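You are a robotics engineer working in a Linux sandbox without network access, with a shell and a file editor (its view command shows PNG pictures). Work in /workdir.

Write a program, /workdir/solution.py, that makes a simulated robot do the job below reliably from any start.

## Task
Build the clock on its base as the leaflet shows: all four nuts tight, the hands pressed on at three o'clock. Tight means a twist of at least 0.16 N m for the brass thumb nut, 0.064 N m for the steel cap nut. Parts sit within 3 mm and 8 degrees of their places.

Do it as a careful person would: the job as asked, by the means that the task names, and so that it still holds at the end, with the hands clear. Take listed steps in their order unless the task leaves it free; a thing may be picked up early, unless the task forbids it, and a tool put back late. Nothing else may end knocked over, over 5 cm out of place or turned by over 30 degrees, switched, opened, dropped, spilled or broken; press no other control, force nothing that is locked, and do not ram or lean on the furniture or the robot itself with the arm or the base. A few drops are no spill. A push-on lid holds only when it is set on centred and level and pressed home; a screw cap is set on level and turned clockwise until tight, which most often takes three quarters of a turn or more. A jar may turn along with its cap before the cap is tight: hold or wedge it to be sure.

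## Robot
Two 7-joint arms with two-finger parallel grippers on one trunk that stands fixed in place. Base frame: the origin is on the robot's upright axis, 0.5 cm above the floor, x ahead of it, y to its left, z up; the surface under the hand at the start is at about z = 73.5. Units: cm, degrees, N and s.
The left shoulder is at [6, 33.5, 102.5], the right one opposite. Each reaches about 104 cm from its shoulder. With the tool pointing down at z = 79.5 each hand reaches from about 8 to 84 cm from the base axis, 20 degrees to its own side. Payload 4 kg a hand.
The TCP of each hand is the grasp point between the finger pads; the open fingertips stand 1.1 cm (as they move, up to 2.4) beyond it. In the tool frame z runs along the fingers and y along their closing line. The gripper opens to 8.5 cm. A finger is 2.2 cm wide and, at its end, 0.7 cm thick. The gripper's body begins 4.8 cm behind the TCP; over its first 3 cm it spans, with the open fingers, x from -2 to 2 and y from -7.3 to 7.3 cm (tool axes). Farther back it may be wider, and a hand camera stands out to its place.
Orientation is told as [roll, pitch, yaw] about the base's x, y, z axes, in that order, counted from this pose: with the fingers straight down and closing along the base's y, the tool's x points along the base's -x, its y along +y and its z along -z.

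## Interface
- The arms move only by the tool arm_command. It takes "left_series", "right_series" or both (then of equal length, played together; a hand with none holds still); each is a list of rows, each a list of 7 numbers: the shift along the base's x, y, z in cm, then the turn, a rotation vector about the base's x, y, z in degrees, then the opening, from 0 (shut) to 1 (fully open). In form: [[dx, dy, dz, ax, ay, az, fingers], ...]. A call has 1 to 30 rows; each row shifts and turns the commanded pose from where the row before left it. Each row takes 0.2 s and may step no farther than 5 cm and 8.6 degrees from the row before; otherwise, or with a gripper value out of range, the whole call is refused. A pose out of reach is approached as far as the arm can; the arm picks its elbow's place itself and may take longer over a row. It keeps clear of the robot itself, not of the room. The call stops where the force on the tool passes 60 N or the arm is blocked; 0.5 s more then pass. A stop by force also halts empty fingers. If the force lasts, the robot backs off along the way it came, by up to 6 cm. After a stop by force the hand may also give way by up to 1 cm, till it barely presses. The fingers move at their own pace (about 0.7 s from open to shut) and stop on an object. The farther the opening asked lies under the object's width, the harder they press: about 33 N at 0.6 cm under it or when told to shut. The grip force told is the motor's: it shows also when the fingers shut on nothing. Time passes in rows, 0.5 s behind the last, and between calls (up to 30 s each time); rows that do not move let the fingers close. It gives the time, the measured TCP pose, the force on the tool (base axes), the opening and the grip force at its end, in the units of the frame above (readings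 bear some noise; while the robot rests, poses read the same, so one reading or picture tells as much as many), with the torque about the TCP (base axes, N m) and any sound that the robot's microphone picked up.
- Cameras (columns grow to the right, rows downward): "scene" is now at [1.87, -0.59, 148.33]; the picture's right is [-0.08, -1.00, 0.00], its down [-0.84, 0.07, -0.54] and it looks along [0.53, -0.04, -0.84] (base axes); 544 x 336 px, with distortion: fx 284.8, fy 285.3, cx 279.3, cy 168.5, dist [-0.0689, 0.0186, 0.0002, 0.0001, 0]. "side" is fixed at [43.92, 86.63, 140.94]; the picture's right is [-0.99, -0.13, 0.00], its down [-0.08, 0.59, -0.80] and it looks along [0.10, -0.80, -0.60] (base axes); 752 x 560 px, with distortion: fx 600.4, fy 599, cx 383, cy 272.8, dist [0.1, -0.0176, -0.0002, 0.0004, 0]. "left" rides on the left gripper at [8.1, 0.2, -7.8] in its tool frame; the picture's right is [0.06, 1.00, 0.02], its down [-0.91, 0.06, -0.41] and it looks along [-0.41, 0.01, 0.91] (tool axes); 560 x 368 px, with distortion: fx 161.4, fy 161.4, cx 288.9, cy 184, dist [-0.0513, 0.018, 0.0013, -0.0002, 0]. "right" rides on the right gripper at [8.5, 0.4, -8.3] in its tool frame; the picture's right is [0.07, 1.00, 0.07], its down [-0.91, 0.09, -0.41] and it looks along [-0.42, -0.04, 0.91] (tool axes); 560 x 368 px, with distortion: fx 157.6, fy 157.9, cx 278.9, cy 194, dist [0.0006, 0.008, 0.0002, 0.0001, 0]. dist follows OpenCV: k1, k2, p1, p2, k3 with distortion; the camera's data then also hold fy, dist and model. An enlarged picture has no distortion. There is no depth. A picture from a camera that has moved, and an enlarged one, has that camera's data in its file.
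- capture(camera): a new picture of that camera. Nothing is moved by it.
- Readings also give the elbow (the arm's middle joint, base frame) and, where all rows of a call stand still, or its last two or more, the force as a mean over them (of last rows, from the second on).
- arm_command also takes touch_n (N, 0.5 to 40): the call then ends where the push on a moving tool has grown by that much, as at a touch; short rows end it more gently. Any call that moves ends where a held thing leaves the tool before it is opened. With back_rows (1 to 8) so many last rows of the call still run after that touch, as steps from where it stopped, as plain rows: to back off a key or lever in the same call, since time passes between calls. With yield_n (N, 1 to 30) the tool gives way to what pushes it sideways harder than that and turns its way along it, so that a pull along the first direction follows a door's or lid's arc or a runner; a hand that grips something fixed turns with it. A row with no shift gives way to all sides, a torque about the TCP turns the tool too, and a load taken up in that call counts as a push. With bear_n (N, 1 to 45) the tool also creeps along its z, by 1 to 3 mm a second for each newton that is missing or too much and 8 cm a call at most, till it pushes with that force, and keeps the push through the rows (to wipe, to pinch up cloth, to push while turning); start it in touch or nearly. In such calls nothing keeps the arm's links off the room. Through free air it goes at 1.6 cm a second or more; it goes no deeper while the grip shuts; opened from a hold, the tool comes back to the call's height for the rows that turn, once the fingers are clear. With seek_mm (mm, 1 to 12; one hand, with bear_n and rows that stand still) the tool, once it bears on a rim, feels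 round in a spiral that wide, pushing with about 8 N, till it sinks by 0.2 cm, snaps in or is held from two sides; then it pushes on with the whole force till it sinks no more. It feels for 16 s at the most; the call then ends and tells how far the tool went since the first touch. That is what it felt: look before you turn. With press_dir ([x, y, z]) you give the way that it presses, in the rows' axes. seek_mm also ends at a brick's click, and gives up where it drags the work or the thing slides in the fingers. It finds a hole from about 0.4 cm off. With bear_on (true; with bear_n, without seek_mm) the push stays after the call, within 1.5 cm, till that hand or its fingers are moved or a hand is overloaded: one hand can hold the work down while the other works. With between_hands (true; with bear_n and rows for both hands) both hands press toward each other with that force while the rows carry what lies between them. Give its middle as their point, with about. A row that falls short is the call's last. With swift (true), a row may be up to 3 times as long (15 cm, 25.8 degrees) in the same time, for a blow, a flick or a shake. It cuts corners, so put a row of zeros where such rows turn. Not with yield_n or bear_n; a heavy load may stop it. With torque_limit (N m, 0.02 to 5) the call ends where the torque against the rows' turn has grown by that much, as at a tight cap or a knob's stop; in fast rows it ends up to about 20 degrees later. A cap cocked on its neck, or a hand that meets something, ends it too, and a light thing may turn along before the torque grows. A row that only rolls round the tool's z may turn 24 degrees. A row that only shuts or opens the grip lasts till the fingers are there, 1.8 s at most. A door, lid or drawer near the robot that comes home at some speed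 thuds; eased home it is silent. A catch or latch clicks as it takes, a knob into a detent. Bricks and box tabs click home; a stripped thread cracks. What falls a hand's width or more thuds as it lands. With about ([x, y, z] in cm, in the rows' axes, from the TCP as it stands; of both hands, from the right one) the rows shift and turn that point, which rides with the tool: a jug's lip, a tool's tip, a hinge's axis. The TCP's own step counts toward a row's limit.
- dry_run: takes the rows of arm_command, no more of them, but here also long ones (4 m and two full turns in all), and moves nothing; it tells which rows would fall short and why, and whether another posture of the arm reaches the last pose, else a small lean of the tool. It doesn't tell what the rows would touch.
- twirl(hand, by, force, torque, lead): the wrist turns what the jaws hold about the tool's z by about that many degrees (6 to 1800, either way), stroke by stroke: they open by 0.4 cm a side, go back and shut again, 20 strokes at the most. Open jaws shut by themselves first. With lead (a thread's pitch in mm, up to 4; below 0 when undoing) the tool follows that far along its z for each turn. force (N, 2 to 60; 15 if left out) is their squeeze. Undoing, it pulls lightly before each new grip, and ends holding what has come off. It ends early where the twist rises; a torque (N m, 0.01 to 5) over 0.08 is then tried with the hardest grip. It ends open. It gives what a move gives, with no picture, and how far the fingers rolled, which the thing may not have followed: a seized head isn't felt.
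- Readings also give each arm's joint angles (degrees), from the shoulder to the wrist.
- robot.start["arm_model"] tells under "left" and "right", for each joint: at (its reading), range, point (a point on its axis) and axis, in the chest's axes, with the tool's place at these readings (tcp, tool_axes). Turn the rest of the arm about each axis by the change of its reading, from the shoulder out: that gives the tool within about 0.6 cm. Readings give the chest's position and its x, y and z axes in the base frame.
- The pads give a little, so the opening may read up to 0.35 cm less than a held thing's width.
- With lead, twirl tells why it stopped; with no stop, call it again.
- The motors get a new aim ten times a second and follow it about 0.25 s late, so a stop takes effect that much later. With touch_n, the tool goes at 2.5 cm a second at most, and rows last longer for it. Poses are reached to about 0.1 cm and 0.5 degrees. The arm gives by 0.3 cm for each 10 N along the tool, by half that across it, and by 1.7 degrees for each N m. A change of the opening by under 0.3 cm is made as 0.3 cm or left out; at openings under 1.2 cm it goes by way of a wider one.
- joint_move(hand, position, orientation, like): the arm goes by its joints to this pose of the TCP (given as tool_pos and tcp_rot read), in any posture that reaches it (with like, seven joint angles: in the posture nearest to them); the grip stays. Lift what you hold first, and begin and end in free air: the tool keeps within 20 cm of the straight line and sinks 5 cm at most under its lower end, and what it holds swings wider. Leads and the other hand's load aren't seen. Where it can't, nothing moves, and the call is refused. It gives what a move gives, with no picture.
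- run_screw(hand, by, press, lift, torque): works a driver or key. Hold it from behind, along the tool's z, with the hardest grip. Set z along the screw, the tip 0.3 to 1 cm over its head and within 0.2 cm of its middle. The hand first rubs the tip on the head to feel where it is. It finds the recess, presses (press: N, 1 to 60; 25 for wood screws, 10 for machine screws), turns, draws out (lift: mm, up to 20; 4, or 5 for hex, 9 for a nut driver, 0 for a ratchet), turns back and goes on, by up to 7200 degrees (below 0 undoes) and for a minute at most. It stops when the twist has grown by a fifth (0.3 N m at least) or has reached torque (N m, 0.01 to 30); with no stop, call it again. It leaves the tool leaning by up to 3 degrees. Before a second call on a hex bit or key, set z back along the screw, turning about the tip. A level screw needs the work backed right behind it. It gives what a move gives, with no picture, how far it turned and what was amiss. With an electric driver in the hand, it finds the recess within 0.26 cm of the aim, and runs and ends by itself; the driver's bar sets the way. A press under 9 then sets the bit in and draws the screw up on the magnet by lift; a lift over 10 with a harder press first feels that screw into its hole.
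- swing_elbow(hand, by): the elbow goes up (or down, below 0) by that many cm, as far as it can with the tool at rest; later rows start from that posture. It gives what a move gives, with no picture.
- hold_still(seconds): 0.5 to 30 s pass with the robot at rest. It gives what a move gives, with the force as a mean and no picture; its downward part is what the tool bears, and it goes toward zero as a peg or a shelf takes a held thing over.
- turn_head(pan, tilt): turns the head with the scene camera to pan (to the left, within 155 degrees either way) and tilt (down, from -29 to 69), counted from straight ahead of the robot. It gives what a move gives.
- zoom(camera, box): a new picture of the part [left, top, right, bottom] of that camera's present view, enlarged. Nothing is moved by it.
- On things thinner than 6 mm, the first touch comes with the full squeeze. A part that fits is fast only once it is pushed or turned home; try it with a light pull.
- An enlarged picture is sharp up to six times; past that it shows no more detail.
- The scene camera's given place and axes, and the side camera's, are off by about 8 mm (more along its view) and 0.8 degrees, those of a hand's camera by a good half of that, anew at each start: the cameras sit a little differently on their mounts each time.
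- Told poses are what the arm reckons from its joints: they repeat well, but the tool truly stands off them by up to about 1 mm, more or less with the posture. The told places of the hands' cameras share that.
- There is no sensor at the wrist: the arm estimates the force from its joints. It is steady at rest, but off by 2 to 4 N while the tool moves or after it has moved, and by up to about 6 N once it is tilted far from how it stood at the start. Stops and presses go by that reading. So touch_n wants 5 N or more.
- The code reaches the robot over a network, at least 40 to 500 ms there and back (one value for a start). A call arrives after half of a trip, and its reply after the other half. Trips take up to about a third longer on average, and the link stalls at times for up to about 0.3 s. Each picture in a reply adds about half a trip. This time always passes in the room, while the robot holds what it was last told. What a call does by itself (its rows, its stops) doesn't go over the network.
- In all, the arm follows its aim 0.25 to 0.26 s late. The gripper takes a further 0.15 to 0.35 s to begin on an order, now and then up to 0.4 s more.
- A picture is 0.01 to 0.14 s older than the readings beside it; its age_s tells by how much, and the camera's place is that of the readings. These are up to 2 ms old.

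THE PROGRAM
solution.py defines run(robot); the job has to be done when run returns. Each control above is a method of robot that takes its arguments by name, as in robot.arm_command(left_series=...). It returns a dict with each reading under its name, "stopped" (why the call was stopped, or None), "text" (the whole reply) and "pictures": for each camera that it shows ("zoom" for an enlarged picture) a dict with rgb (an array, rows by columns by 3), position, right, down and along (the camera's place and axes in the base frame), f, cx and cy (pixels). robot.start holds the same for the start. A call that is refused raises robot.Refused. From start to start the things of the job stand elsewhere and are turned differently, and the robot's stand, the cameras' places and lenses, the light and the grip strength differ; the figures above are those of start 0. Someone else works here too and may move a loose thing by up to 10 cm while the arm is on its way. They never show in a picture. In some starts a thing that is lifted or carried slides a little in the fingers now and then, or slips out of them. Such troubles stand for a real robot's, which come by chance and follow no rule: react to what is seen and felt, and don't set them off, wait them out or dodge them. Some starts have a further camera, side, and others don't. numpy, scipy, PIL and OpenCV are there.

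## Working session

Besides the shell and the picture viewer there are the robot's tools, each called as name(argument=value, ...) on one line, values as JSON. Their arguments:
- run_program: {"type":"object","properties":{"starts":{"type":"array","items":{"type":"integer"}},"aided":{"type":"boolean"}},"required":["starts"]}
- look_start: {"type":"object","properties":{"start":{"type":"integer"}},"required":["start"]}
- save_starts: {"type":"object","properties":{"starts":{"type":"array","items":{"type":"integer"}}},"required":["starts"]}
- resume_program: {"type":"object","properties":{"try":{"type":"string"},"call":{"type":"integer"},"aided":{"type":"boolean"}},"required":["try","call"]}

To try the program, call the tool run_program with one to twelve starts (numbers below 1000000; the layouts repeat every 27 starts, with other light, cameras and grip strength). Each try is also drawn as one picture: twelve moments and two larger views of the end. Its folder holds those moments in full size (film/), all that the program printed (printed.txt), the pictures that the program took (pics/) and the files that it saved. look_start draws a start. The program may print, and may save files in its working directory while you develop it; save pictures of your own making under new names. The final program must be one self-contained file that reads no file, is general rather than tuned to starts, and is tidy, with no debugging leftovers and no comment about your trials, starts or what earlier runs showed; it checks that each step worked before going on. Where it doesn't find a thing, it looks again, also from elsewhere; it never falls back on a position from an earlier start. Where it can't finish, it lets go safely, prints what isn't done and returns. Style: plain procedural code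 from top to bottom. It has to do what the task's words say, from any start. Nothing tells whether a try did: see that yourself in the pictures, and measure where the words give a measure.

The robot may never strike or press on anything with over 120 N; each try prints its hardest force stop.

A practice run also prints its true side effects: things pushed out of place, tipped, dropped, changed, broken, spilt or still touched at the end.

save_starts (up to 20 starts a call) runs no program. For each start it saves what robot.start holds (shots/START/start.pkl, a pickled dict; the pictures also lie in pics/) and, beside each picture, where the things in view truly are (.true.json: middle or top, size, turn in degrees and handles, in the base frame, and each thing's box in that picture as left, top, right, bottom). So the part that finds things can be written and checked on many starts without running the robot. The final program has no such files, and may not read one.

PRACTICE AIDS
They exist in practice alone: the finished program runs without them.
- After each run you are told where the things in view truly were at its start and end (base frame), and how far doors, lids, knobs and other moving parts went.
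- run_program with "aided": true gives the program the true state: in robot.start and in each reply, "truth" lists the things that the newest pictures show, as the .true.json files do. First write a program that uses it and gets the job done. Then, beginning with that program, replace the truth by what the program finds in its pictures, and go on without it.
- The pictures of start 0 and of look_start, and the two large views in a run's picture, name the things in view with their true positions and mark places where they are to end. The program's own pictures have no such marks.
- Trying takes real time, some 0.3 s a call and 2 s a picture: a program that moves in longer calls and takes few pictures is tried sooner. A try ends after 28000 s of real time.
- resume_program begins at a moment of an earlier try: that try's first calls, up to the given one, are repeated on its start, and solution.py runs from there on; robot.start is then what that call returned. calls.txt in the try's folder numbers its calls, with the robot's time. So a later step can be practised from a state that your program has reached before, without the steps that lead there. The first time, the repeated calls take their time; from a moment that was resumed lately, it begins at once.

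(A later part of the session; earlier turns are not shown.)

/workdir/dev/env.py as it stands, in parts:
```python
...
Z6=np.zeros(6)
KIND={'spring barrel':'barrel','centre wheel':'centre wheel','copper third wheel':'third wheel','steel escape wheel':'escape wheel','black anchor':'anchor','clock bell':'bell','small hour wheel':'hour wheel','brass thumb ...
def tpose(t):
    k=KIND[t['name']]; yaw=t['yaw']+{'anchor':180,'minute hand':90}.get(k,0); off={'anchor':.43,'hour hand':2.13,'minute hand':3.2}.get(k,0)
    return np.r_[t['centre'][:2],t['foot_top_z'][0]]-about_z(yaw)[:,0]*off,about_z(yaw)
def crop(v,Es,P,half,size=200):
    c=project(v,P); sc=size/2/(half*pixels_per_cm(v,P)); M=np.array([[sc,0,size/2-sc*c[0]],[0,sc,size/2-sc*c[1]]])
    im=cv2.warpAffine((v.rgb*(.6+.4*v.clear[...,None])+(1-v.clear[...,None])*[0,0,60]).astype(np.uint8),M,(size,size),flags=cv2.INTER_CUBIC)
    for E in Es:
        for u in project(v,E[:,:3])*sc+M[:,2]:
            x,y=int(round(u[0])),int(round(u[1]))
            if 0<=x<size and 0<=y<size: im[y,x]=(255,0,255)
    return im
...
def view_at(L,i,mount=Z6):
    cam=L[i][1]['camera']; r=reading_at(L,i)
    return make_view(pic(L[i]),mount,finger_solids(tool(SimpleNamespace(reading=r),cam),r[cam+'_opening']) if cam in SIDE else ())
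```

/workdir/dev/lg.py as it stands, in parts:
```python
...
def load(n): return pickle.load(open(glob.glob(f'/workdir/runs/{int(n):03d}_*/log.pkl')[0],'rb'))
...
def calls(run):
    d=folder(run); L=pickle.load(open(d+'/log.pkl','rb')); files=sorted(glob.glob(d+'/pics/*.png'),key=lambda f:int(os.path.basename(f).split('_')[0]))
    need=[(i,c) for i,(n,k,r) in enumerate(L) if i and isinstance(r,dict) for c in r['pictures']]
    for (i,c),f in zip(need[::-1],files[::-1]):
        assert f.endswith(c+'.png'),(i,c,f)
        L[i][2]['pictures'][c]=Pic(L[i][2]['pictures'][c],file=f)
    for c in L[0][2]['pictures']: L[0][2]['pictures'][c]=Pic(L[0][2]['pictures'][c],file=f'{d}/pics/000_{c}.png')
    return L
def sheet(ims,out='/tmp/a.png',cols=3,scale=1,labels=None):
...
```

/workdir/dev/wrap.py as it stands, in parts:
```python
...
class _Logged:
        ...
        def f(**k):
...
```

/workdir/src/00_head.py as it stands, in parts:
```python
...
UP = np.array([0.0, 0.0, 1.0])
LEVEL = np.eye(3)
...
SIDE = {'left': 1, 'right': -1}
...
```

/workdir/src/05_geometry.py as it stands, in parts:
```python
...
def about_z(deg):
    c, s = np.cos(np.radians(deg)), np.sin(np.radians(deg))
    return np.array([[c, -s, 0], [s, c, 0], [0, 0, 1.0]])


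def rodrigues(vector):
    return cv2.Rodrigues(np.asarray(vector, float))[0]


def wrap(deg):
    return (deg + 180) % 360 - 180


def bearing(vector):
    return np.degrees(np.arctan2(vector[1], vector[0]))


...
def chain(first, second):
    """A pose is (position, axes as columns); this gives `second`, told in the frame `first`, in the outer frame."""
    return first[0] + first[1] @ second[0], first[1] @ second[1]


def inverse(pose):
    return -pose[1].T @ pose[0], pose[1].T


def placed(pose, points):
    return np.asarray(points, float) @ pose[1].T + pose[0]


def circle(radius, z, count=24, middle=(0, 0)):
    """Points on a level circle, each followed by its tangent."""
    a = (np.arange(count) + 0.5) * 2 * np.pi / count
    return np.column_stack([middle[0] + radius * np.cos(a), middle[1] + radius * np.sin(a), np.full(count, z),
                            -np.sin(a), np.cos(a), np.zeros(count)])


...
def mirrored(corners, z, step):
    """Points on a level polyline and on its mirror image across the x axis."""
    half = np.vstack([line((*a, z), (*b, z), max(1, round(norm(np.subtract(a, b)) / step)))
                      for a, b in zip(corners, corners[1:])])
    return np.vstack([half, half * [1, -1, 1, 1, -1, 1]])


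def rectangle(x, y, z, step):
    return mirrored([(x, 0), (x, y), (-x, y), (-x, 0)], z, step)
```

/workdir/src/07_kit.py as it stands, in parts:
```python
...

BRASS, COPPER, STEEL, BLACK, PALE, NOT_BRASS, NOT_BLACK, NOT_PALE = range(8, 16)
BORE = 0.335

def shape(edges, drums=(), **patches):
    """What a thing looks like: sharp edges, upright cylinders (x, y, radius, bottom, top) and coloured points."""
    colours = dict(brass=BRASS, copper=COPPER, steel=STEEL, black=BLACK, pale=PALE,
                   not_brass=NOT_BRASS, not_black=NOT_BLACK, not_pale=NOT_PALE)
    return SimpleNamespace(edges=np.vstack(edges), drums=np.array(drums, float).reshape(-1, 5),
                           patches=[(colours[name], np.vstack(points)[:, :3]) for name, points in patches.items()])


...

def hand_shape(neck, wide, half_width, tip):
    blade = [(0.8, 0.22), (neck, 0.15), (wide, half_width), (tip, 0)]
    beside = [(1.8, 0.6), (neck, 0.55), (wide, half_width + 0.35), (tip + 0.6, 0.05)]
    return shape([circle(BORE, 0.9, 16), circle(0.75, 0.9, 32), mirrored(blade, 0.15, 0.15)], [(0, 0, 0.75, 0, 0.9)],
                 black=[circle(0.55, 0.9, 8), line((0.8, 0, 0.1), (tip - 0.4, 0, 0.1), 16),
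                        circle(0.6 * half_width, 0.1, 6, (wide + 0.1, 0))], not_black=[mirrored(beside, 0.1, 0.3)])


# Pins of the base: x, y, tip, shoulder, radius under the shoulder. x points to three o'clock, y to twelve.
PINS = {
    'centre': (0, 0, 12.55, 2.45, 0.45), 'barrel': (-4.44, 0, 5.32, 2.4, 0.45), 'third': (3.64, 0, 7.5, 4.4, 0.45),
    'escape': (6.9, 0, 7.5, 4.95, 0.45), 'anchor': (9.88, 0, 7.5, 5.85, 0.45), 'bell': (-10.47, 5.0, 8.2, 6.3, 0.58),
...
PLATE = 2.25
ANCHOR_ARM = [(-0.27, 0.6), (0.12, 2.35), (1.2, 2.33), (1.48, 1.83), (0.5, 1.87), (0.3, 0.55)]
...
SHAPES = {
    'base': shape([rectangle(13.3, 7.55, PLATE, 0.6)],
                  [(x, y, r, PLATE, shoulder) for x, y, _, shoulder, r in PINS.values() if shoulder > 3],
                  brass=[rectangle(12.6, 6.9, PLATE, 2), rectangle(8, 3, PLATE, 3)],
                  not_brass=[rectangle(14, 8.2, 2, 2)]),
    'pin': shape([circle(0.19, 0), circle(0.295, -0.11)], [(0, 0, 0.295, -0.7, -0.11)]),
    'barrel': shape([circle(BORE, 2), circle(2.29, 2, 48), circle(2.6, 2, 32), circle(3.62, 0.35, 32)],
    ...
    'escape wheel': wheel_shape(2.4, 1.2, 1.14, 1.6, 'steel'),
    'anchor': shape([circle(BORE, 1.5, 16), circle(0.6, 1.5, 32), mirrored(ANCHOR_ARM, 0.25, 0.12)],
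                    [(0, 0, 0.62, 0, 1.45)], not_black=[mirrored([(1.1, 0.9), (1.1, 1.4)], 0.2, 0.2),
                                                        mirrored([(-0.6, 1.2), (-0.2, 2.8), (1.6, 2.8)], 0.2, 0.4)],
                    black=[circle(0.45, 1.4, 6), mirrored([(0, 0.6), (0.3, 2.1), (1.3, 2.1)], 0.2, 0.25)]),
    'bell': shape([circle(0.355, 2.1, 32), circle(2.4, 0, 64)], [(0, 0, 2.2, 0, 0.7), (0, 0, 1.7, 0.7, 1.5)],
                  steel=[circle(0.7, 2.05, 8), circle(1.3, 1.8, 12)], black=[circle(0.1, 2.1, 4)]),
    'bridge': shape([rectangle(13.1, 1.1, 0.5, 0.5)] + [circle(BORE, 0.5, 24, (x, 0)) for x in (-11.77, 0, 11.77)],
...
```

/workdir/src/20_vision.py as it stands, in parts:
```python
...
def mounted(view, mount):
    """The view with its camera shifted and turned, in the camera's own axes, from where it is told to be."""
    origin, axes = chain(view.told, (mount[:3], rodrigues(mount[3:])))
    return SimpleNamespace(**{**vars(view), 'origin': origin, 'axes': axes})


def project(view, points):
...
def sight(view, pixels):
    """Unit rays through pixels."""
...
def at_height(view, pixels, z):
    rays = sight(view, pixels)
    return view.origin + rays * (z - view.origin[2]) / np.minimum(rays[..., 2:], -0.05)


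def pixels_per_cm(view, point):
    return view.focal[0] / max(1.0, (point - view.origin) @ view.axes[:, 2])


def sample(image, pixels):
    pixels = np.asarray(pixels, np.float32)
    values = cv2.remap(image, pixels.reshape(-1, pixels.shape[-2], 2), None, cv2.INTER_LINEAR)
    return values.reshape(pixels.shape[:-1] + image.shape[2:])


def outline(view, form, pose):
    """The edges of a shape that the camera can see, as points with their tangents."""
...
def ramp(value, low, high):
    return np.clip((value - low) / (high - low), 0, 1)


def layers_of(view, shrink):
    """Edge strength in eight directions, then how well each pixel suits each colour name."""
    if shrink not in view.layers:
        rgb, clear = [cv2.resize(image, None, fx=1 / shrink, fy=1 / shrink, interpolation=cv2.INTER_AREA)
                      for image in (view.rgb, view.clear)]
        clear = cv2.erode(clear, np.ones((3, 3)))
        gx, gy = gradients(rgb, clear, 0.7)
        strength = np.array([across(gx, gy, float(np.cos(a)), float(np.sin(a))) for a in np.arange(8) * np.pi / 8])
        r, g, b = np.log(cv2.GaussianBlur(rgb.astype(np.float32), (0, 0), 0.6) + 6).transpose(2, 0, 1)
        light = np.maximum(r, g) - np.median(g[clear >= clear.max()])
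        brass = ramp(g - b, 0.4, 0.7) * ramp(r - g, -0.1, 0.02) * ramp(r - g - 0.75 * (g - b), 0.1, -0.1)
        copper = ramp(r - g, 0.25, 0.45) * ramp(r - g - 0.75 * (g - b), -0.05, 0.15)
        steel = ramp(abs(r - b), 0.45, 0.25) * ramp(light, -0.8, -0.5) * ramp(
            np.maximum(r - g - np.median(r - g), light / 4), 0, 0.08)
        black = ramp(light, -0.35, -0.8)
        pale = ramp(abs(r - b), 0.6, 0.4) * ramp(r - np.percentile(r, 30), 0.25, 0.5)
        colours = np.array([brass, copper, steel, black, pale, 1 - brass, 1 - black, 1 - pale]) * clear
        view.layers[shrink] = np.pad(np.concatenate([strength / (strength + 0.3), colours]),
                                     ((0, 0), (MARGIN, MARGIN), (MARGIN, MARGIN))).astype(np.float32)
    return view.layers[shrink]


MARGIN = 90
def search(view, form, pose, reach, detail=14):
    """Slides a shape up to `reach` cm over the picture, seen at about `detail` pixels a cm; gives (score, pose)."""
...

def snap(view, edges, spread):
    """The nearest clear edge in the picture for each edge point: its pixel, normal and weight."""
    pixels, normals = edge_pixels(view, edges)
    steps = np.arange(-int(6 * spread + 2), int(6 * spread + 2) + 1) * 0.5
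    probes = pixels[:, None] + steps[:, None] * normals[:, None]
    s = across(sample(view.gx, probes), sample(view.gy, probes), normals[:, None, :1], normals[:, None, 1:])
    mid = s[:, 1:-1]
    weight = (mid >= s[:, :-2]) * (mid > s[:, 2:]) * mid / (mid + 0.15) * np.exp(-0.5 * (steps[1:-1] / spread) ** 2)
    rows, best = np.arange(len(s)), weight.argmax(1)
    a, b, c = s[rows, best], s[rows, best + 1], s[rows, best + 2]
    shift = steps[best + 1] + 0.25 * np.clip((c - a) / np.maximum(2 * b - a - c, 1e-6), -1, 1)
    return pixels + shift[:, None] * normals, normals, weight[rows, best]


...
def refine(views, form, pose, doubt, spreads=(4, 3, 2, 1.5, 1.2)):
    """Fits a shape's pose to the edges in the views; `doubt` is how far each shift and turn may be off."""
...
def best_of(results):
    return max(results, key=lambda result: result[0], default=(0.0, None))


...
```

```bash
cd /workdir && cat > src/30_base.py <<'E'
# ---------------------------------------------------------------- the base and the cameras' mounts

def pin_tip(base, name):
    return placed(base, PINS[name][:3])


def sight_pins(view, base, names, reach):
    """The tips of these pins that the view shows clearly, as (view, name, pixel)."""
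    sightings = []
    for name in names:
        tip = pin_tip(base, name)
        if sample(view.clear, project(view, tip + circle(0.5, 0, 8)[:, :3])).min() > 0.5:
            _, pose = search(view, SHAPES['pin'], (tip, LEVEL), reach, 50)
            score, pose = refine([view], SHAPES['pin'], pose, [0.1, 0.1] + [1e-4] * 4, (2, 1.5, 1))
            if score > 0.4:
                sightings.append((view, name, project(view, pose[0])))
    return sightings


def adjust(sightings, mount, base, mount_doubt, base_doubt):
    """The camera mount and base pose that explain the sightings best, and each sighting's miss in cm."""
    def state(x):
        return mount + x[:6], (base[0] + x[6:9], about_z(x[9]) @ base[1])

    def misses(x):
        new_mount, new_base = state(x)
        views = {id(view): mounted(view, new_mount) for view, _, _ in sightings}
        return np.array([(project(views[id(view)], pin_tip(new_base, name)) - pixel)
                         / pixels_per_cm(view, pin_tip(base, name)) for view, name, pixel in sightings])

    doubt = np.concatenate([mount_doubt, base_doubt])
    x = np.zeros(10)
    for tolerance in (1.0, 0.2, 0.07, 0.05):
        weight = 1 / np.hypot(1, norm(misses(x), axis=1, keepdims=True) / tolerance)
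        x = least_squares(lambda y: np.append(misses(y) * weight / 0.04, y / doubt), x, x_scale=doubt).x
    return *state(x), norm(misses(x), axis=1)


MOUNT_DOUBT = np.array([0.5, 0.5, 0.5, 0.012, 0.012, 0.012])


def apparent_base(view, base, reach, turns):
    """The base's pose as this view shows it, whatever the error of the camera's place."""
    _, pose = best_of(search(view, SHAPES['base'], (base[0] + UP * rise, about_z(turn) @ base[1]), reach, 5)
                      for turn in turns for rise in (-1.4, -0.7, 0, 0.7, 1.4))
    return refine([view], SHAPES['base'], pose, [1, 1, 1, 0.02, 0.02, 0.03], (3, 2, 1.5, 1.2, 1))


E
cat > dev/t_cal.py <<'E'
import sys; sys.path.insert(0,'/workdir/dev')
from env import *
import collections
out={}; RES=collections.defaultdict(list); bad=[]
for s in range(28,40):
    L=calls(f'12_{s}'); T={KIND[t['name']]:tpose(t) for t in L[3][2]['truth']}; t0=time.time()
    z=view_at(L,12); _,b0=apparent_base(z,(np.r_[T['base'][0][:2],74],T['base'][1]),4,(-2,0,2)); b0=(b0[0],about_z(bearing(b0[1][:,0])))
    for h in SIDE:
        S=[]; sc=[]
        for i,c in enumerate(L):
            if c[0]=='capture' and c[1]['camera']==h:
                q,ap=apparent_base(view_at(L,i),b0,4,(-3,-1.5,0,1.5,3)); sc.append(q); first=i
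            if c[0]=='zoom' and c[1]['camera']==h and i>first+1: S+=sight_pins(view_at(L,i),ap,PINS,.3)
        m,b,miss=adjust(S,Z6,b0,MOUNT_DOUBT,[3,3,3,5])
        print(s,h,np.round(sc,2),len(S),m,b[0]-T['base'][0],round(wrap(bearing(b[1][:,0])-bearing(T['base'][1][:,0])),2),np.percentile(miss,[50,90,100]),round(time.time()-t0,1))
        out[s,h]=(m,b)
        for (v,n,px),e in zip(S,miss):
            v=mounted(v,m); RES[n].append((placed(inverse(b),v.origin),sight(v,px)@b[1]))
            if e>.12: bad.append(crop(v,[outline(v,SHAPES['pin'],(at_height(v,px,pin_tip(b,n)[2]),LEVEL))],pin_tip(b,n),1))
pickle.dump(out,open('/workdir/dev/cal12.pkl','wb'))
for n,r in RES.items():
    p=np.array(PINS[n][:3],float)
    x=least_squares(lambda p:np.concatenate([np.cross(p-o,d) for o,d in r]),p,loss='cauchy',f_scale=.03).x; print(n,len(r),x,x-p)
sheet(bad[:40],cols=8)
E
python3 dev/t_cal.py
```

```text
28 left [0.76 0.75 0.74 0.75 0.46] 27 [ 0.08  -0.056 -0.144  0.001  0.     0.01 ] [0.025 0.009 0.066] 0.05 [0.022 0.05  0.054] 2.6
28 right [0.67 0.77 0.5  0.76 0.65] 20 [ 0.413  0.157 -0.175  0.005  0.001  0.007] [0.062 0.054 0.132] 0.02 [0.028 0.052 0.341] 4.3
29 left [0.77 0.77 0.76 0.74 0.73] 41 [ 0.078  0.289 -0.226 -0.004 -0.005 -0.006] [-0.044 -0.023  0.005] -0.11 [0.022 0.052 0.405] 2.7
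29 right [0.6  0.77 0.73 0.77 0.76] 22 [-0.16  -0.267  0.735  0.001 -0.002 -0.004] [-0.013 -0.001  0.076] 0.19 [0.016 0.039 0.052] 4.6
30 left [0.73 0.73 0.72 0.74 0.72] 28 [-0.325  0.504  0.161 -0.005 -0.001 -0.006] [-0.043 -0.011  0.027] 0.25 [0.031 0.05  0.062] 2.1
30 right [0.74 0.76 0.72 0.77 0.77] 39 [ 0.013  0.124  0.962 -0.007 -0.     0.002] [-0.01  -0.053 -0.007] 0.28 [0.035 0.063 0.434] 4.8
31 left [0.75 0.72 0.72 0.71 0.7 ] 31 [-0.198  0.217  0.361 -0.003  0.005  0.004] [ 0.04  -0.003  0.064] -0.12 [0.028 0.053 0.178] 2.3
31 right [0.77 0.73 0.7  0.76 0.76] 44 [ 0.126  0.137 -0.283 -0.005  0.001 -0.004] [ 0.026  0.032 -0.031] -0.07 [0.026 0.057 0.086] 4.7
32 left [0.69 0.75 0.75 0.76 0.77] 27 [ 0.038  0.145  0.615 -0.003 -0.001  0.002] [-0.035  0.025  0.017] 0.03 [0.019 0.052 0.375] 2.0
32 right [0.7  0.58 0.74 0.61 0.7 ] 25 [ 0.219  0.115  0.109  0.     0.011 -0.004] [ 0.017  0.097 -0.073] 0.06 [0.019 0.038 0.044] 4.2
33 left [0.76 0.77 0.74 0.76 0.72] 27 [-0.292 -0.145  0.661 -0.003 -0.002 -0.005] [-0.022  0.036  0.06 ] 0.25 [0.027 0.065 0.078] 1.9
33 right [0.79 0.78 0.74 0.75 0.72] 26 [ 0.137 -0.108  0.079 -0.008  0.004 -0.005] [-0.054  0.125  0.022] 0.37 [0.025 0.054 0.063] 3.5
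34 left [0.8  0.77 0.74 0.76 0.74] 35 [ 0.346  0.066  0.286 -0.002 -0.     0.003] [ 0.04   0.017 -0.038] 0.6 [0.035 0.068 0.443] 2.3
34 right [0.78 0.78 0.77 0.75 0.77] 36 [ 0.073 -0.11   1.162 -0.008 -0.007 -0.007] [-0.07   0.035 -0.093] 0.52 [0.031 0.064 0.094] 4.7
35 left [0.76 0.77 0.76 0.77 0.74] 41 [-0.012 -0.508  0.612 -0.003  0.014 -0.008] [0.039 0.036 0.062] -0.04 [0.03  0.066 0.415] 2.3
35 right [0.74 0.74 0.31 0.77 0.73] 20 [ 0.119 -0.109  0.052 -0.006 -0.001  0.   ] [ 0.025 -0.014  0.232] -0.12 [0.03  0.042 0.054] 3.8
36 left [0.76 0.76 0.68 0.75 0.74] 25 [-0.295  0.023 -0.521 -0.014 -0.001  0.008] [-0.026 -0.143  0.012] 0.31 [0.034 0.073 0.435] 1.9
36 right [0.76 0.75 0.7  0.76 0.77] 43 [-0.031  0.21  -0.878 -0.009  0.009  0.003] [-0.128 -0.01  -0.058] 0.56 [0.022 0.055 0.383] 4.2
37 left [0.77 0.76 0.77 0.78 0.77] 47 [ 0.145 -0.05   0.455  0.004  0.003  0.008] [-0.006  0.033  0.084] 0.53 [0.035 0.068 0.377] 2.3
37 right [0.79 0.78 0.79 0.78 0.79] 37 [-0.064  0.287  0.464 -0.004  0.001 -0.003] [-0.068  0.021  0.011] 0.5 [0.027 0.053 0.073] 4.6
38 left [0.75 0.76 0.76 0.73 0.74] 38 [-0.009 -0.211  0.396 -0.001 -0.006 -0.012] [0.146 0.013 0.008] 0.46 [0.029 0.055 0.468] 2.2
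38 right [0.58 0.77 0.46 0.77 0.74] 24 [-0.083  0.082  0.419  0.003 -0.001  0.003] [ 0.035 -0.011  0.027] 0.23 [0.015 0.048 0.052] 4.0
39 left [0.77 0.77 0.76 0.76 0.76] 39 [-0.223 -0.164  0.209 -0.002 -0.001  0.002] [ 0.     0.004 -0.025] 0.29 [0.028 0.056 0.066] 2.2
39 right [0.67 0.76 0.69 0.59 0.68] 32 [ 0.7   -0.395 -0.685 -0.005  0.005 -0.005] [-0.036  0.036 -0.005] 0.3 [0.021 0.042 0.078] 4.5
escape 93 [6.898 0.001 7.508] [-0.002  0.001  0.008]
anchor 99 [ 9.895 -0.     7.507] [ 0.015 -0.     0.007]
three 79 [11.791  0.001  9.496] [ 0.021  0.001 -0.004]
five 70 [ 3.291 -5.691  8.866] [-0.009  0.009 -0.084]
bell 79 [-10.49    5.001   8.204] [-0.02   0.001  0.004]
nine 74 [-11.788   0.006   9.504] [-0.018  0.006  0.004]
one 77 [3.29  5.682 8.88 ] [-0.01  -0.018 -0.07 ]
eleven 76 [-3.29   5.686  8.876] [ 0.01  -0.014 -0.074]
seven 69 [-3.295 -5.69   8.856] [ 0.005  0.01  -0.094]
centre 43 [ 0.     0.005 12.544] [ 0.     0.005 -0.006]
third 7 [3.645 0.01  7.51 ] [0.005 0.01  0.01 ]
barrel 8 [-4.452  0.011  5.287] [-0.012  0.011 -0.033]
```

```bash
cd /workdir && sed -i 's/11\.77/11.8/g; s/-10\.47/-10.5/; s/9\.88/9.9/; s/8\.95/8.87/g; s/-4\.44, 0, 5\.32/-4.45, 0, 5.3/' src/07_kit.py && cat >> src/30_base.py <<'E'
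def mount_from(view, apparent, true):
    """The mount with which a thing that appears at one pose is seen at its true one."""
    shift, turn = chain(chain(inverse(view.told), chain(true, inverse(apparent))), (view.origin, view.axes))
    return np.append(shift, Rotation.from_matrix(turn).as_rotvec())


E
python3 dev/t_cal.py | tail -12; cat > dev/t_col.py <<'E'
import sys; sys.path.insert(0,'/workdir/dev')
from env import *
import collections
CAL=pickle.load(open('/workdir/dev/cal12.pkl','rb')); ims=[]; ST=collections.defaultdict(list); SC={}
for s in range(28,40):
    L=calls(f'12_{s}'); T=L[3][2]['truth']; b=CAL[s,'left'][1]
    z=view_at(L,12); q,ap=apparent_base(z,b,4,(-2,0,2)); m=mount_from(z,ap,b); SC[s]=m
    row={}
    for i,t in enumerate(T):
        k=KIND[t['name']]
        if k=='base': continue
        v=view_at(L,12+i,m); tp=tpose(t); f=SHAPES[k]; f0=SimpleNamespace(**{**vars(f),'patches':[]})
        s0,p=search(v,f0,tp,.8); s1,_=search(v,f,p,.05)
        c=sample(np.log(v.rgb.astype(np.float32)+6),project(v,placed(p,[x for x in f.patches if x[0]!=BLACK or k in('anchor','hour hand','minute hand')][0][1]))); r,g,bb=np.median(c,0); lg=np.log(v.rgb+6.); tb=np.median(lg.reshape(-1,3),0)
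        ST[k].append([s0,s1,norm(p[0]-tp[0]),r-g,g-bb,max(r,g)-tb[1],r-g-tb[0]+tb[1]]); ST['table'].append([0,0,0,tb[0]-tb[1],tb[1]-tb[2],0,0])
        row[k]=crop(v,[outline(v,f,p)],p[0]+UP,{'bridge':14,'dial':9,'minute hand':7}.get(k,4.5),140)
    if s<31: ims+=[row[k] for k in sorted(row)]
    v=z; lg=np.log(v.rgb.astype(np.float32)+6)
    for nm,pts in (('plate',rectangle(12,6.5,PLATE,1)),('wood',rectangle(13.9,8.1,2,1))):
        r,g,bb=np.median(sample(lg,project(v,placed(ap,pts[:,:3]))),0); ST[nm].append([q,0,0,r-g,g-bb,0,0])
pickle.dump(SC,open('/workdir/dev/scene12.pkl','wb'))
np.set_printoptions(precision=2)
print('edge, full, err, r-g, g-b, light, rel r-g')
for k,a in ST.items(): a=np.array(a); print(f'{k:13}',a.min(0),a.max(0))
sheet(ims,cols=13)
E
python3 dev/t_col.py
```

```text
escape 90 [6.904 0.001 7.504] [0.004 0.001 0.004]
anchor 98 [9.907 0.001 7.5  ] [ 0.007  0.001 -0.   ]
three 75 [11.806  0.001  9.493] [ 0.006  0.001 -0.007]
five 69 [ 3.297 -5.702  8.837] [-0.003 -0.002 -0.033]
bell 80 [-10.507   5.003   8.199] [-0.007  0.003 -0.001]
nine 75 [-11.806   0.002   9.497] [-0.006  0.002 -0.003]
one 77 [3.291 5.688 8.871] [-0.009 -0.012  0.001]
eleven 75 [-3.295  5.69   8.869] [ 0.005 -0.01  -0.001]
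seven 72 [-3.3   -5.7    8.841] [ 0.     0.    -0.029]
centre 40 [-0.002  0.003 12.551] [-0.002  0.003  0.001]
third 7 [3.648 0.008 7.504] [0.008 0.008 0.004]
barrel 8 [-4.454  0.007  5.284] [-0.004  0.007 -0.016]
edge, full, err, r-g, g-b, light, rel r-g
barrel        [0.57 0.53 0.06 0.16 0.66 0.29 0.26] [0.68 0.67 0.23 0.24 1.07 0.68 0.45]
table         [ 0.    0.    0.   -0.22  0.07  0.    0.  ] [ 0.    0.    0.   -0.01  0.47  0.    0.  ]
centre wheel  [ 0.62  0.37  0.    0.15  0.51 -0.02  0.22] [0.73 0.72 0.37 0.25 0.96 0.58 0.4 ]
third wheel   [ 0.6   0.25  0.    0.32  0.2  -0.14  0.46] [0.7  0.66 0.26 0.51 0.49 0.55 0.68]
escape wheel  [ 0.5   0.31  0.06 -0.05 -0.05 -0.15  0.06] [0.62 0.58 0.32 0.02 0.14 0.36 0.17]
anchor        [ 0.67  0.63  0.   -0.21  0.08 -0.15 -0.04] [ 0.77  0.76  0.26 -0.05  0.3  -0.04  0.01]
bridge        [0.89 0.85 0.   0.14 0.69 0.53 0.21] [0.91 0.91 0.27 0.25 1.17 0.95 0.37]
bell          [ 0.51  0.51  0.08 -0.05 -0.06  0.12  0.08] [0.61 0.61 0.27 0.03 0.07 0.54 0.19]
hour wheel    [0.64 0.56 0.   0.18 0.63 0.13 0.27] [0.78 0.77 0.32 0.3  1.15 0.58 0.46]
dial          [0.86 0.86 0.   0.01 0.07 0.36 0.11] [0.9  0.9  0.25 0.08 0.21 0.62 0.21]
thumb nut     [ 0.71  0.49  0.07  0.15  0.69 -0.31  0.27] [0.89 0.89 0.33 0.25 1.08 0.81 0.44]
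hour hand     [ 0.75  0.75  0.   -0.23 -0.38 -1.3  -0.13] [ 0.85  0.85  0.4  -0.15 -0.26 -0.86  0.02]
minute hand   [ 0.77  0.78  0.   -0.23 -0.36 -1.68 -0.1 ] [ 0.86  0.86  0.34 -0.13 -0.14 -0.92  0.02]
cap nut       [ 0.67  0.55  0.   -0.05 -0.06  0.22  0.06] [0.81 0.81 0.26 0.03 0.06 0.76 0.19]
plate         [0.79 0.   0.   0.17 0.44 0.   0.  ] [0.83 0.   0.   0.26 0.87 0.   0.  ]
wood          [0.79 0.   0.   0.24 0.08 0.   0.  ] [0.83 0.   0.   0.34 0.3  0.   0.  ]
```

```bash
cd /workdir && python3 - <<'E'
s=open('src/20_vision.py').read()
a=s.index("        brass = ramp("); b=s.index("        steel = ramp(")
s=s[:a]+"""        yellow = ramp(g - b - 0.8 * (r - g), 0.12, 0.3)
        brass = yellow * ramp(r - g, 0.02, 0.1)
        copper = (1 - yellow) * ramp(r - g, 0.2, 0.32)
"""+s[b:]
open('src/20_vision.py','w').write(s)
E
cat > /tmp/t.py <<'E'
import sys; sys.path.insert(0,'/workdir/dev')
from env import *
CAL=pickle.load(open('/workdir/dev/cal12.pkl','rb')); SC=pickle.load(open('/workdir/dev/scene12.pkl','rb'))
for s in range(28,40):
    L=calls(f'12_{s}'); b=CAL[s,'left'][1]; v=view_at(L,3,SC[s]); tz=b[0][2]
    r=v.rgb[...,0].astype(float); m=(r>1.3*np.median(r[60:130,150:400])).astype(np.uint8)
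    cs,_=cv2.findContours(m,cv2.RETR_EXTERNAL,cv2.CHAIN_APPROX_NONE); u=project(v,b[0]+[22,4,10])
    c=max(cs,key=lambda c:cv2.pointPolygonTest(cv2.convexHull(c),tuple(map(float,u)),True)); q=cv2.approxPolyDP(cv2.convexHull(c),4,True)[:,0].astype(float)
    if len(q)!=4: print(s,len(q)); continue
    q=q[np.argsort(q[:,1])]; q=np.vstack([q[:2][np.argsort(q[:2,0])],q[2:][np.argsort(q[2:,0])]])
    def f(x):
        w,l,t=x[3:]; P=np.array([[l*np.sin(t),w,l*np.cos(t)],[l*np.sin(t),-w,l*np.cos(t)],[0,w,0],[0,-w,0]])
        return (project(v,placed((np.r_[x[:2],tz],about_z(x[2])),P))-q).ravel()
    r=least_squares(f,[90,0,0,18,30,.5]); print(s,r.x,np.abs(r.fun).max().round(1),r.x[:2]-b[0][:2])
E
python3 /tmp/t.py
```

```text
28 [91.168 12.772  8.959 21.093 29.974  0.493] 0.2 [23.85  -1.137]
29 [92.624 -9.278 -6.085 20.808 29.848  0.454] 0.2 [19.149  5.551]
30 [89.635 -4.196 -0.602 21.022 29.978  0.482] 0.2 [15.87   0.322]
31 [91.462 22.055  8.118 21.08  29.325  0.482] 0.9 [26.12  2.96]
32 5
33 [77.019 26.26  13.097 21.047 29.727  0.496] 0.2 [11.339 12.927]
34 [92.502 30.641  7.376 21.169 29.874  0.525] 0.4 [19.157 15.524]
35 [88.065  4.17   8.317 20.886 30.444  0.536] 0.4 [21.819  6.439]
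36 [86.422 34.144 -1.418 21.041 30.154  0.534] 0.2 [19.147 12.887]
37 [91.359 -7.57   0.435 21.051 29.859  0.492] 0.6 [20.755 -1.593]
38 [90.396 -9.981 -2.7   21.056 29.716  0.464] 0.2 [24.542 -0.088]
39 [87.771  9.242 16.506 21.016 30.085  0.484] 0.2 [20.773 -0.059]
```

```bash
cd /workdir && python3 - <<'E'
s=open('src/07_kit.py').read()
a=s.index('def shape(');b=s.index('def hand_shape')
s=s[:a]+'''def shape(edges, drums=(), turns=(0,), **patches):
    """What a thing looks like: sharp edges, upright cylinders (x, y, radius, bottom, top) and coloured points.

    `turns` are the directions to try when looking for it; the first colour is its main one."""
    return SimpleNamespace(edges=np.vstack(edges), drums=np.array(drums, float).reshape(-1, 5), turns=turns,
                           patches=[(8 + COLOURS.index(name), np.vstack(points)[:, :3])
                                    for name, points in patches.items()])


def wheel_shape(height, level, inner, outer, metal):
    return shape([circle(BORE, height), circle(0.57, height), circle(inner, level, 48), circle(outer, level, 32)],
                 [(0, 0, 0.62, level, height - 0.06)], **{metal: [circle(inner + 0.17, level)]},
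                 black=[circle(0.1, height, 4)])


'''+s[b:]
s=s.replace("BRASS, COPPER, STEEL, BLACK, PALE, NOT_BRASS, NOT_BLACK, NOT_PALE = range(8, 16)","COLOURS = ['brass', 'copper', 'steel', 'black', 'pale', 'not_brass', 'not_black', 'not_pale']")
s=s.replace("[(0, 0, 0.75, 0, 0.9)],\n                 black","[(0, 0, 0.75, 0, 0.9)],\n                 range(0, 360, 4), black")
s=s.replace("if shoulder > 3],\n                  brass","if shoulder > 3],\n                  range(0, 180, 4), brass")
a=s.index("    'anchor': shape(");b=s.index("    'bell': shape(")
s=s[:a]+'''    'anchor': shape([circle(BORE, 1.5, 16), circle(0.6, 1.5, 32), mirrored(ANCHOR_ARM, 0.25, 0.12)],
                    [(0, 0, 0.62, 0, 1.45)], range(0, 360, 6),
                    black=[circle(0.45, 1.4, 6), mirrored([(0, 0.6), (0.3, 2.1), (1.3, 2.1)], 0.2, 0.25)],
                    not_black=[mirrored([(1.1, 0.9), (1.1, 1.4)], 0.2, 0.2),
                               mirrored([(-0.6, 1.2), (-0.2, 2.8), (1.6, 2.8)], 0.2, 0.4)]),
'''+s[b:]
s=s.replace("(-11.8, 0, 11.8)],\n                    brass=[rectangle(12.7, 0.65, 0.5, 1.5)], not","(-11.8, 0, 11.8)],\n                    range(0, 180, 2), brass=[rectangle(12.7, 0.65, 0.5, 1.5)],\n                    not")
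s=s.replace("    'pin': shape(","""    'leaflet': shape([leaflet_border(0)], (), range(-40, 41, 2), pale=[leaflet_border(0.4)],
                     not_pale=[leaflet_border(-1.5)]),
    'pin': shape(""")
s=s.replace("# Pins of the base",'''def leaflet_border(inset):
    """The A3 leaflet stands on its long edge and leans back along x."""
    border = rectangle(14.85 - inset, 21 - inset, 0, 1.5) + [14.85, 0, 0, 0, 0, 0]
    return (border.reshape(-1, 3) @ rodrigues([0, np.radians(62), 0])).reshape(-1, 6)


# Pins of the base''')
open('src/07_kit.py','w').write(s)
s=open('src/20_vision.py').read()
s=s.replace('''def snap(view''','''def scan(view, kind, cells, reach, detail=14):
    """Searches for an upright thing round each cell where its main colour shows; gives (score, pose) for each."""
    form = SHAPES[kind]
    colour, points = form.patches[0]
    size = int(2 * reach * max(pixels_per_cm(view, cell) for cell in cells)) + 1
    near = cv2.dilate(layers_of(view, 1)[colour], np.ones((size, size)))
    results = []
    for axes in map(about_z, form.turns):
        likely = sample(near, project(view, cells[:, None] + points @ axes.T) + MARGIN).mean(1) > 0.6
        results += [search(view, form, (cell, axes), reach, detail) for cell in cells[likely]]
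    return results


def snap(view''')
open('src/20_vision.py','w').write(s)
s=open('src/05_geometry.py').read()
s+='''def grid(middle, half_x, half_y, step):
    """Level points round a middle, as rows by columns by 3."""
    x, y = np.meshgrid(*[np.arange(-half, half + 1e-6, step) for half in (half_x, half_y)], indexing='ij')
    return np.stack([x, y, 0 * x], -1) + middle


'''
open('src/05_geometry.py','w').write(s)
E
cat > src/40_survey.py <<'E'
# ---------------------------------------------------------------- the table

def bare_table(view, points, base):
    """Which of these grid points show the bare table top, and which lie within the table's outline."""
    colour = sample(cv2.GaussianBlur(np.log(view.rgb.astype(np.float32) + 6), (0, 0), 0.8), project(view, points))
    tone = colour @ np.array([[0.15, 1, 0], [0, -1, 0.6], [0, 0, -0.6]], np.float32)
    away = abs(points - base[0])
    beside = (away[..., 0] < 15) & (away[..., 1] > 17) & (away[..., 1] < 45)
    like = norm(tone - np.median(tone[beside], 0), axis=-1) < 0.1
    smooth = cv2.morphologyEx(colour, cv2.MORPH_GRADIENT, np.ones((2, 2))).max(-1) < 0.09
    _, labels = cv2.connectedComponents(cv2.morphologyEx(np.uint8(like & smooth), cv2.MORPH_OPEN, np.ones((3, 3))))
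    bare = np.isin(labels, np.flatnonzero(np.bincount(labels[beside])[1:] > 0.1 * beside.sum()) + 1)
    within = cv2.fillConvexPoly(np.zeros(bare.shape, np.uint8), cv2.convexHull(cv2.findNonZero(np.uint8(bare))), 1)
    return bare, within > 0


E
cat > /tmp/t.py <<'E'
import sys; sys.path.insert(0,'/workdir/dev')
from env import *
CAL=pickle.load(open('/workdir/dev/cal12.pkl','rb')); SC=pickle.load(open('/workdir/dev/scene12.pkl','rb')); ims=[]
for s in range(28,40):
    L=calls(f'12_{s}'); b=CAL[s,'left'][1]; v=view_at(L,3,SC[s]); tz=b[0][2]; t0=time.time()
    T=[(KIND[t['name']],tpose(t)) for t in L[3][2]['truth']]
    P=grid(b[0],45,85,.5); bare,within=bare_table(v,P,b)
    im=sample(v.rgb,project(v,P)); im[~bare]=im[~bare]*.7+[70,0,0]; im[~within]//=2; ims.append(im[::-1,::-1].copy())
    big=[(k,best_of(scan(v,k,P[::16,::16][within[::16,::16]],5))) for k in ('leaflet','bridge','dial')]
    line_=f"{s} "+' '.join(f'{k[:4]} {r[0]:.2f}' for k,r in big)+f" {big[0][1][1][0][:2]} |"
    hulls=[cv2.convexHull(project(v,placed(p,SHAPES[k].edges[:,:3])).astype(np.float32)) for k,p in [(k,r[1]) for k,r in big]+[('base',b)]]
    free=lambda p:all(cv2.pointPolygonTest(h,tuple(project(v,p)),False)<0 for h in hulls)
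    cells=P[::6,::6][within[::6,::6]]
    V=[view_at(L,i,SC[s]) for i in range(4,12)]
    off=np.array([np.abs((project(w,cells)-[272,168])/[272,168]).max(1) for w in V]).argmin(0)
    for k in ('barrel','centre wheel','third wheel','bell','escape wheel','hour wheel','anchor','minute hand','hour hand','thumb nut','cap nut'):
        R=[r for j,w in enumerate(V) for r in scan(w,k,cells[off==j],1.8) if free(r[1][0]+UP)]
        tr=[p for n,p in T if n==k]
        good=min(best_of([r for r in R if norm((r[1][0]-p[0])[:2])<1.6])[0] for p in tr)
        f=best_of([r for r in R if all(norm((r[1][0]-p[0])[:2])>2.5 for p in tr)])
        near=min(T,key=lambda t:norm(t[1][0]-f[1][0])) if f[1] else None
        line_+=f" {k[:3]}{k.split()[-1][0]} {good:.2f}/{f[0]:.2f}{near[0][:3] if near and norm(near[1][0]-f[1][0])<3 else '   '}"
    print(line_.replace('0.','.'),round(time.time()-t0))
sheet(ims,cols=4,scale=1.3)
E
python3 /tmp/t.py
```

```text
28 leaf .65 brid .14 dial .76 [91.375 12.799] | barb .63/.26cen cenw .70/.40bar thiw .80/.07    belb .51/.48esc escw .66/.46bel houw .68/.42    anca .67/.30    minh .75/.46    houh .82/.42min thun .61/.32    capn .70/.57bel 34
29 leaf .72 brid .20 dial .87 [93.759 -8.928] | barb .59/.27    cenw .68/.34bar thiw .48/.11thi belb .62/.39esc escw .54/.45bel houw .77/.43    anca .67/.32thi minh .74/.48    houh .77/.51min thun .36/.31    capn .68/.57esc 34
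30 leaf .64 brid .15 dial .81 [89.816 -4.476] | barb .58/.21bri cenw .69/.38bar thiw .35/.18    belb .56/.28    escw .13/.46bel houw .72/.30bar anca .71/.28hou minh .77/.46    houh .77/.50min thun .60/.25    capn .77/.49thi 39
31 leaf .50 brid .17 dial .78 [89.816 21.737] | barb .59/.25cen cenw .59/.43bar thiw .76/.15thi belb .65/.38thi escw .18/.46bel houw .76/.47bar anca .71/.31hou minh .85/.50    houh .80/.64min thun .76/.38    capn .67/.59bel 36
32 leaf .52 brid .17 dial .81 [96.147 -8.1  ] | barb .66/.24cen cenw .68/.38bar thiw .70/.16thi belb .64/.45esc escw .50/.47bel houw .80/.41bar anca .68/.36min minh .86/.45    houh .85/.59min thun .75/.38    capn .75/.54    49
33 leaf .59 brid .15 dial .79 [76.432 25.894] | barb .54/.31    cenw .74/.40bar thiw .75/.12    belb .61/.26    escw .19/.49bel houw .75/.42bar anca .65/.28    minh .81/.45    houh .78/.54min thun .73/.34    capn .66/.56bel 39
34 leaf .63 brid .14 dial .80 [92.924 3.985] | barb .64/.21bri cenw .51/.38bar thiw .52/.14thi belb .62/.37esc escw .33/.43bel houw .53/.42bar anca .66/.30    minh .77/.44    houh .70/.59min thun .44/.30    capn .66/.55bel 35
35 leaf .78 brid .15 dial .76 [88.93   4.467] | barb .00/.27cen cenw .72/.16bri thiw .53/.07    belb .56/.40thi escw .45/.43bel houw .75/.39bar anca .68/.40min minh .71/.47    houh .75/.53min thun .69/.33    capn .56/.55bel 34
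36 leaf .72 brid .14 dial .86 [86.493 33.776] | barb .15/.15hou cenw .18/.16    thiw .27/.20thi belb .22/.24    escw .17/.26    houw .67/.21thu anca .64/.31thi minh .75/.46    houh .80/.51min thun .06/.26hou capn .83/.55bel 26
37 leaf .69 brid .17 dial .88 [91.33  -7.495] | barb .51/.21bri cenw .56/.28bar thiw .66/.07    belb .55/.33esc escw .47/.48bel houw .81/.31bar anca .67/.42min minh .77/.46    houh .74/.52min thun .71/.33    capn .77/.49esc 39
38 leaf .69 brid .13 dial .86 [ 9.775 -1.492] | barb .32/.28cen cenw .69/.31bar thiw .57/.07    belb .53/.38esc escw .54/.44bel houw .78/.30bri anca .71/.31    minh .80/.48    houh .80/.55min thun .78/.38    capn .79/.60bel 36
39 leaf .71 brid .16 dial .84 [88.217  9.024] | barb .66/.34cen cenw .77/.40bar thiw .65/.16thi belb .66/.41esc escw .47/.46bel houw .71/.40bar anca .73/.36min minh .82/.46    houh .83/.57min thun .60/.34    capn .66/.65bel 37
```

View /tmp/a.png

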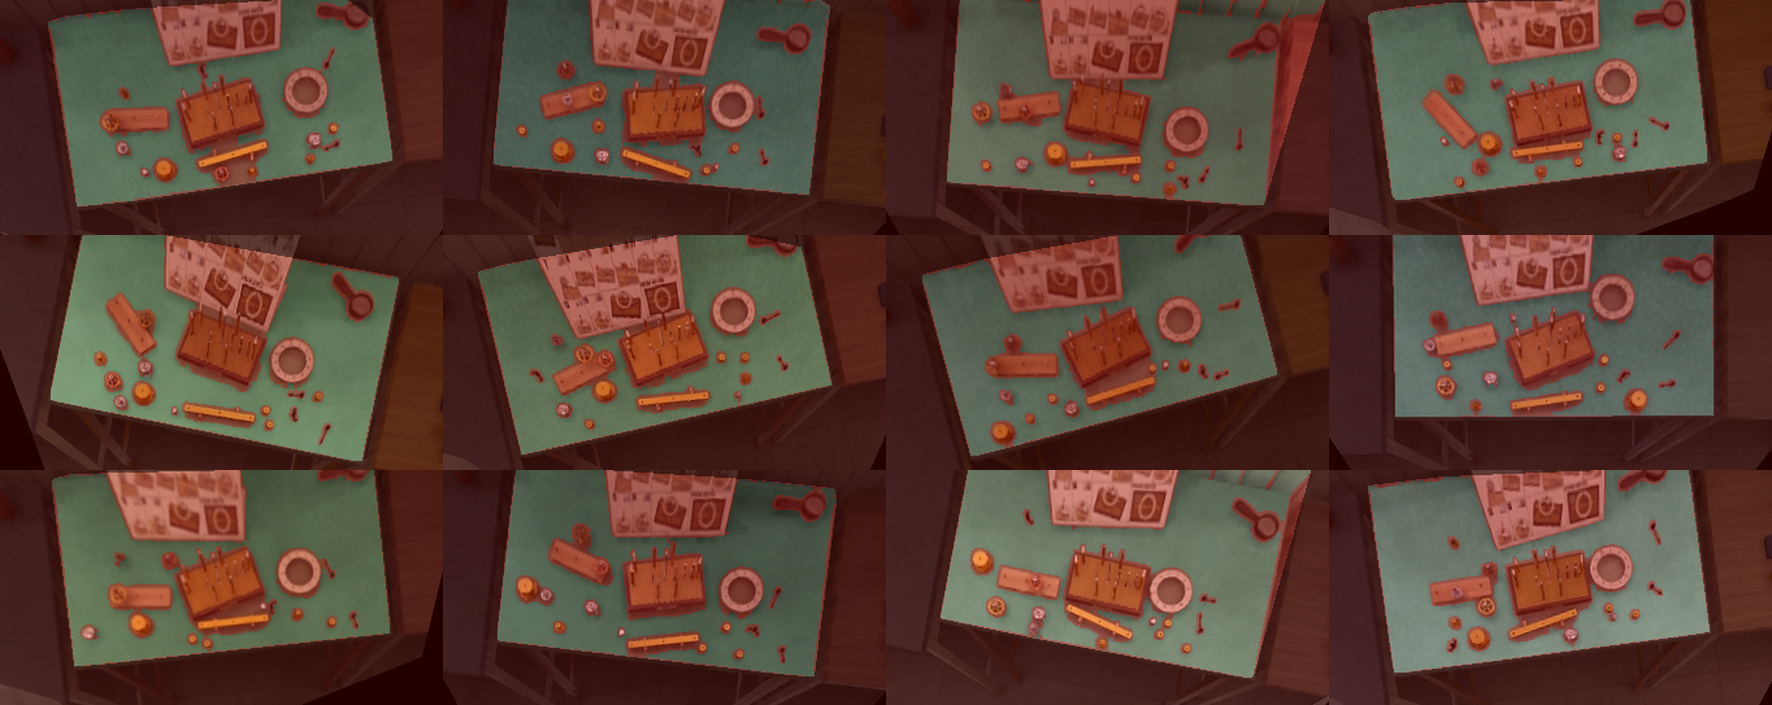

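```bash
cd /workdir && grep -n -A3 "'bridge'" src/07_kit.py
```

```text
68:    'bridge': shape([rectangle(13.1, 1.1, 0.5, 0.5)] + [circle(BORE, 0.5, 24, (x, 0)) for x in (-11.8, 0, 11.8)],
69-                    range(0, 180, 2), brass=[rectangle(12.7, 0.65, 0.5, 1.5)],
70-                    not_brass=[rectangle(13.9, 1.9, 0.3, 1.5)]),
71-    'thumb nut': shape([circle(BORE, 1.1), circle(1.1, 1.1, 48)], [(0, 0, 1.1, 0, 1.1)],
```

```bash
cd /workdir && sed -i "s/                    range(0, 180, 2), brass=\[rectangle(12.7/                    (), range(0, 180, 2), brass=[rectangle(12.7/" src/07_kit.py && cat > /tmp/t2.py <<'E'
import sys; sys.path.insert(0,'/workdir/dev')
from env import *
ims=[]
for s,i in ((36,4),(36,8),(30,4),(31,4),(33,4),(34,4)):
    v=view_at(calls(f'12_{s}'),i); l=layers_of(v,1)[:,MARGIN:-MARGIN,MARGIN:-MARGIN]
    ims+=[v.rgb,np.uint8(np.clip(np.einsum('kij,kc->ijc',l[8:12],[[255,255,0],[255,0,0],[200,200,255],[0,0,255]]),0,255)),np.uint8(l[:8].max(0)*255)]
sheet(ims,cols=3,scale=.8)
E
python3 /tmp/t2.py
```

```text
(no output)
```

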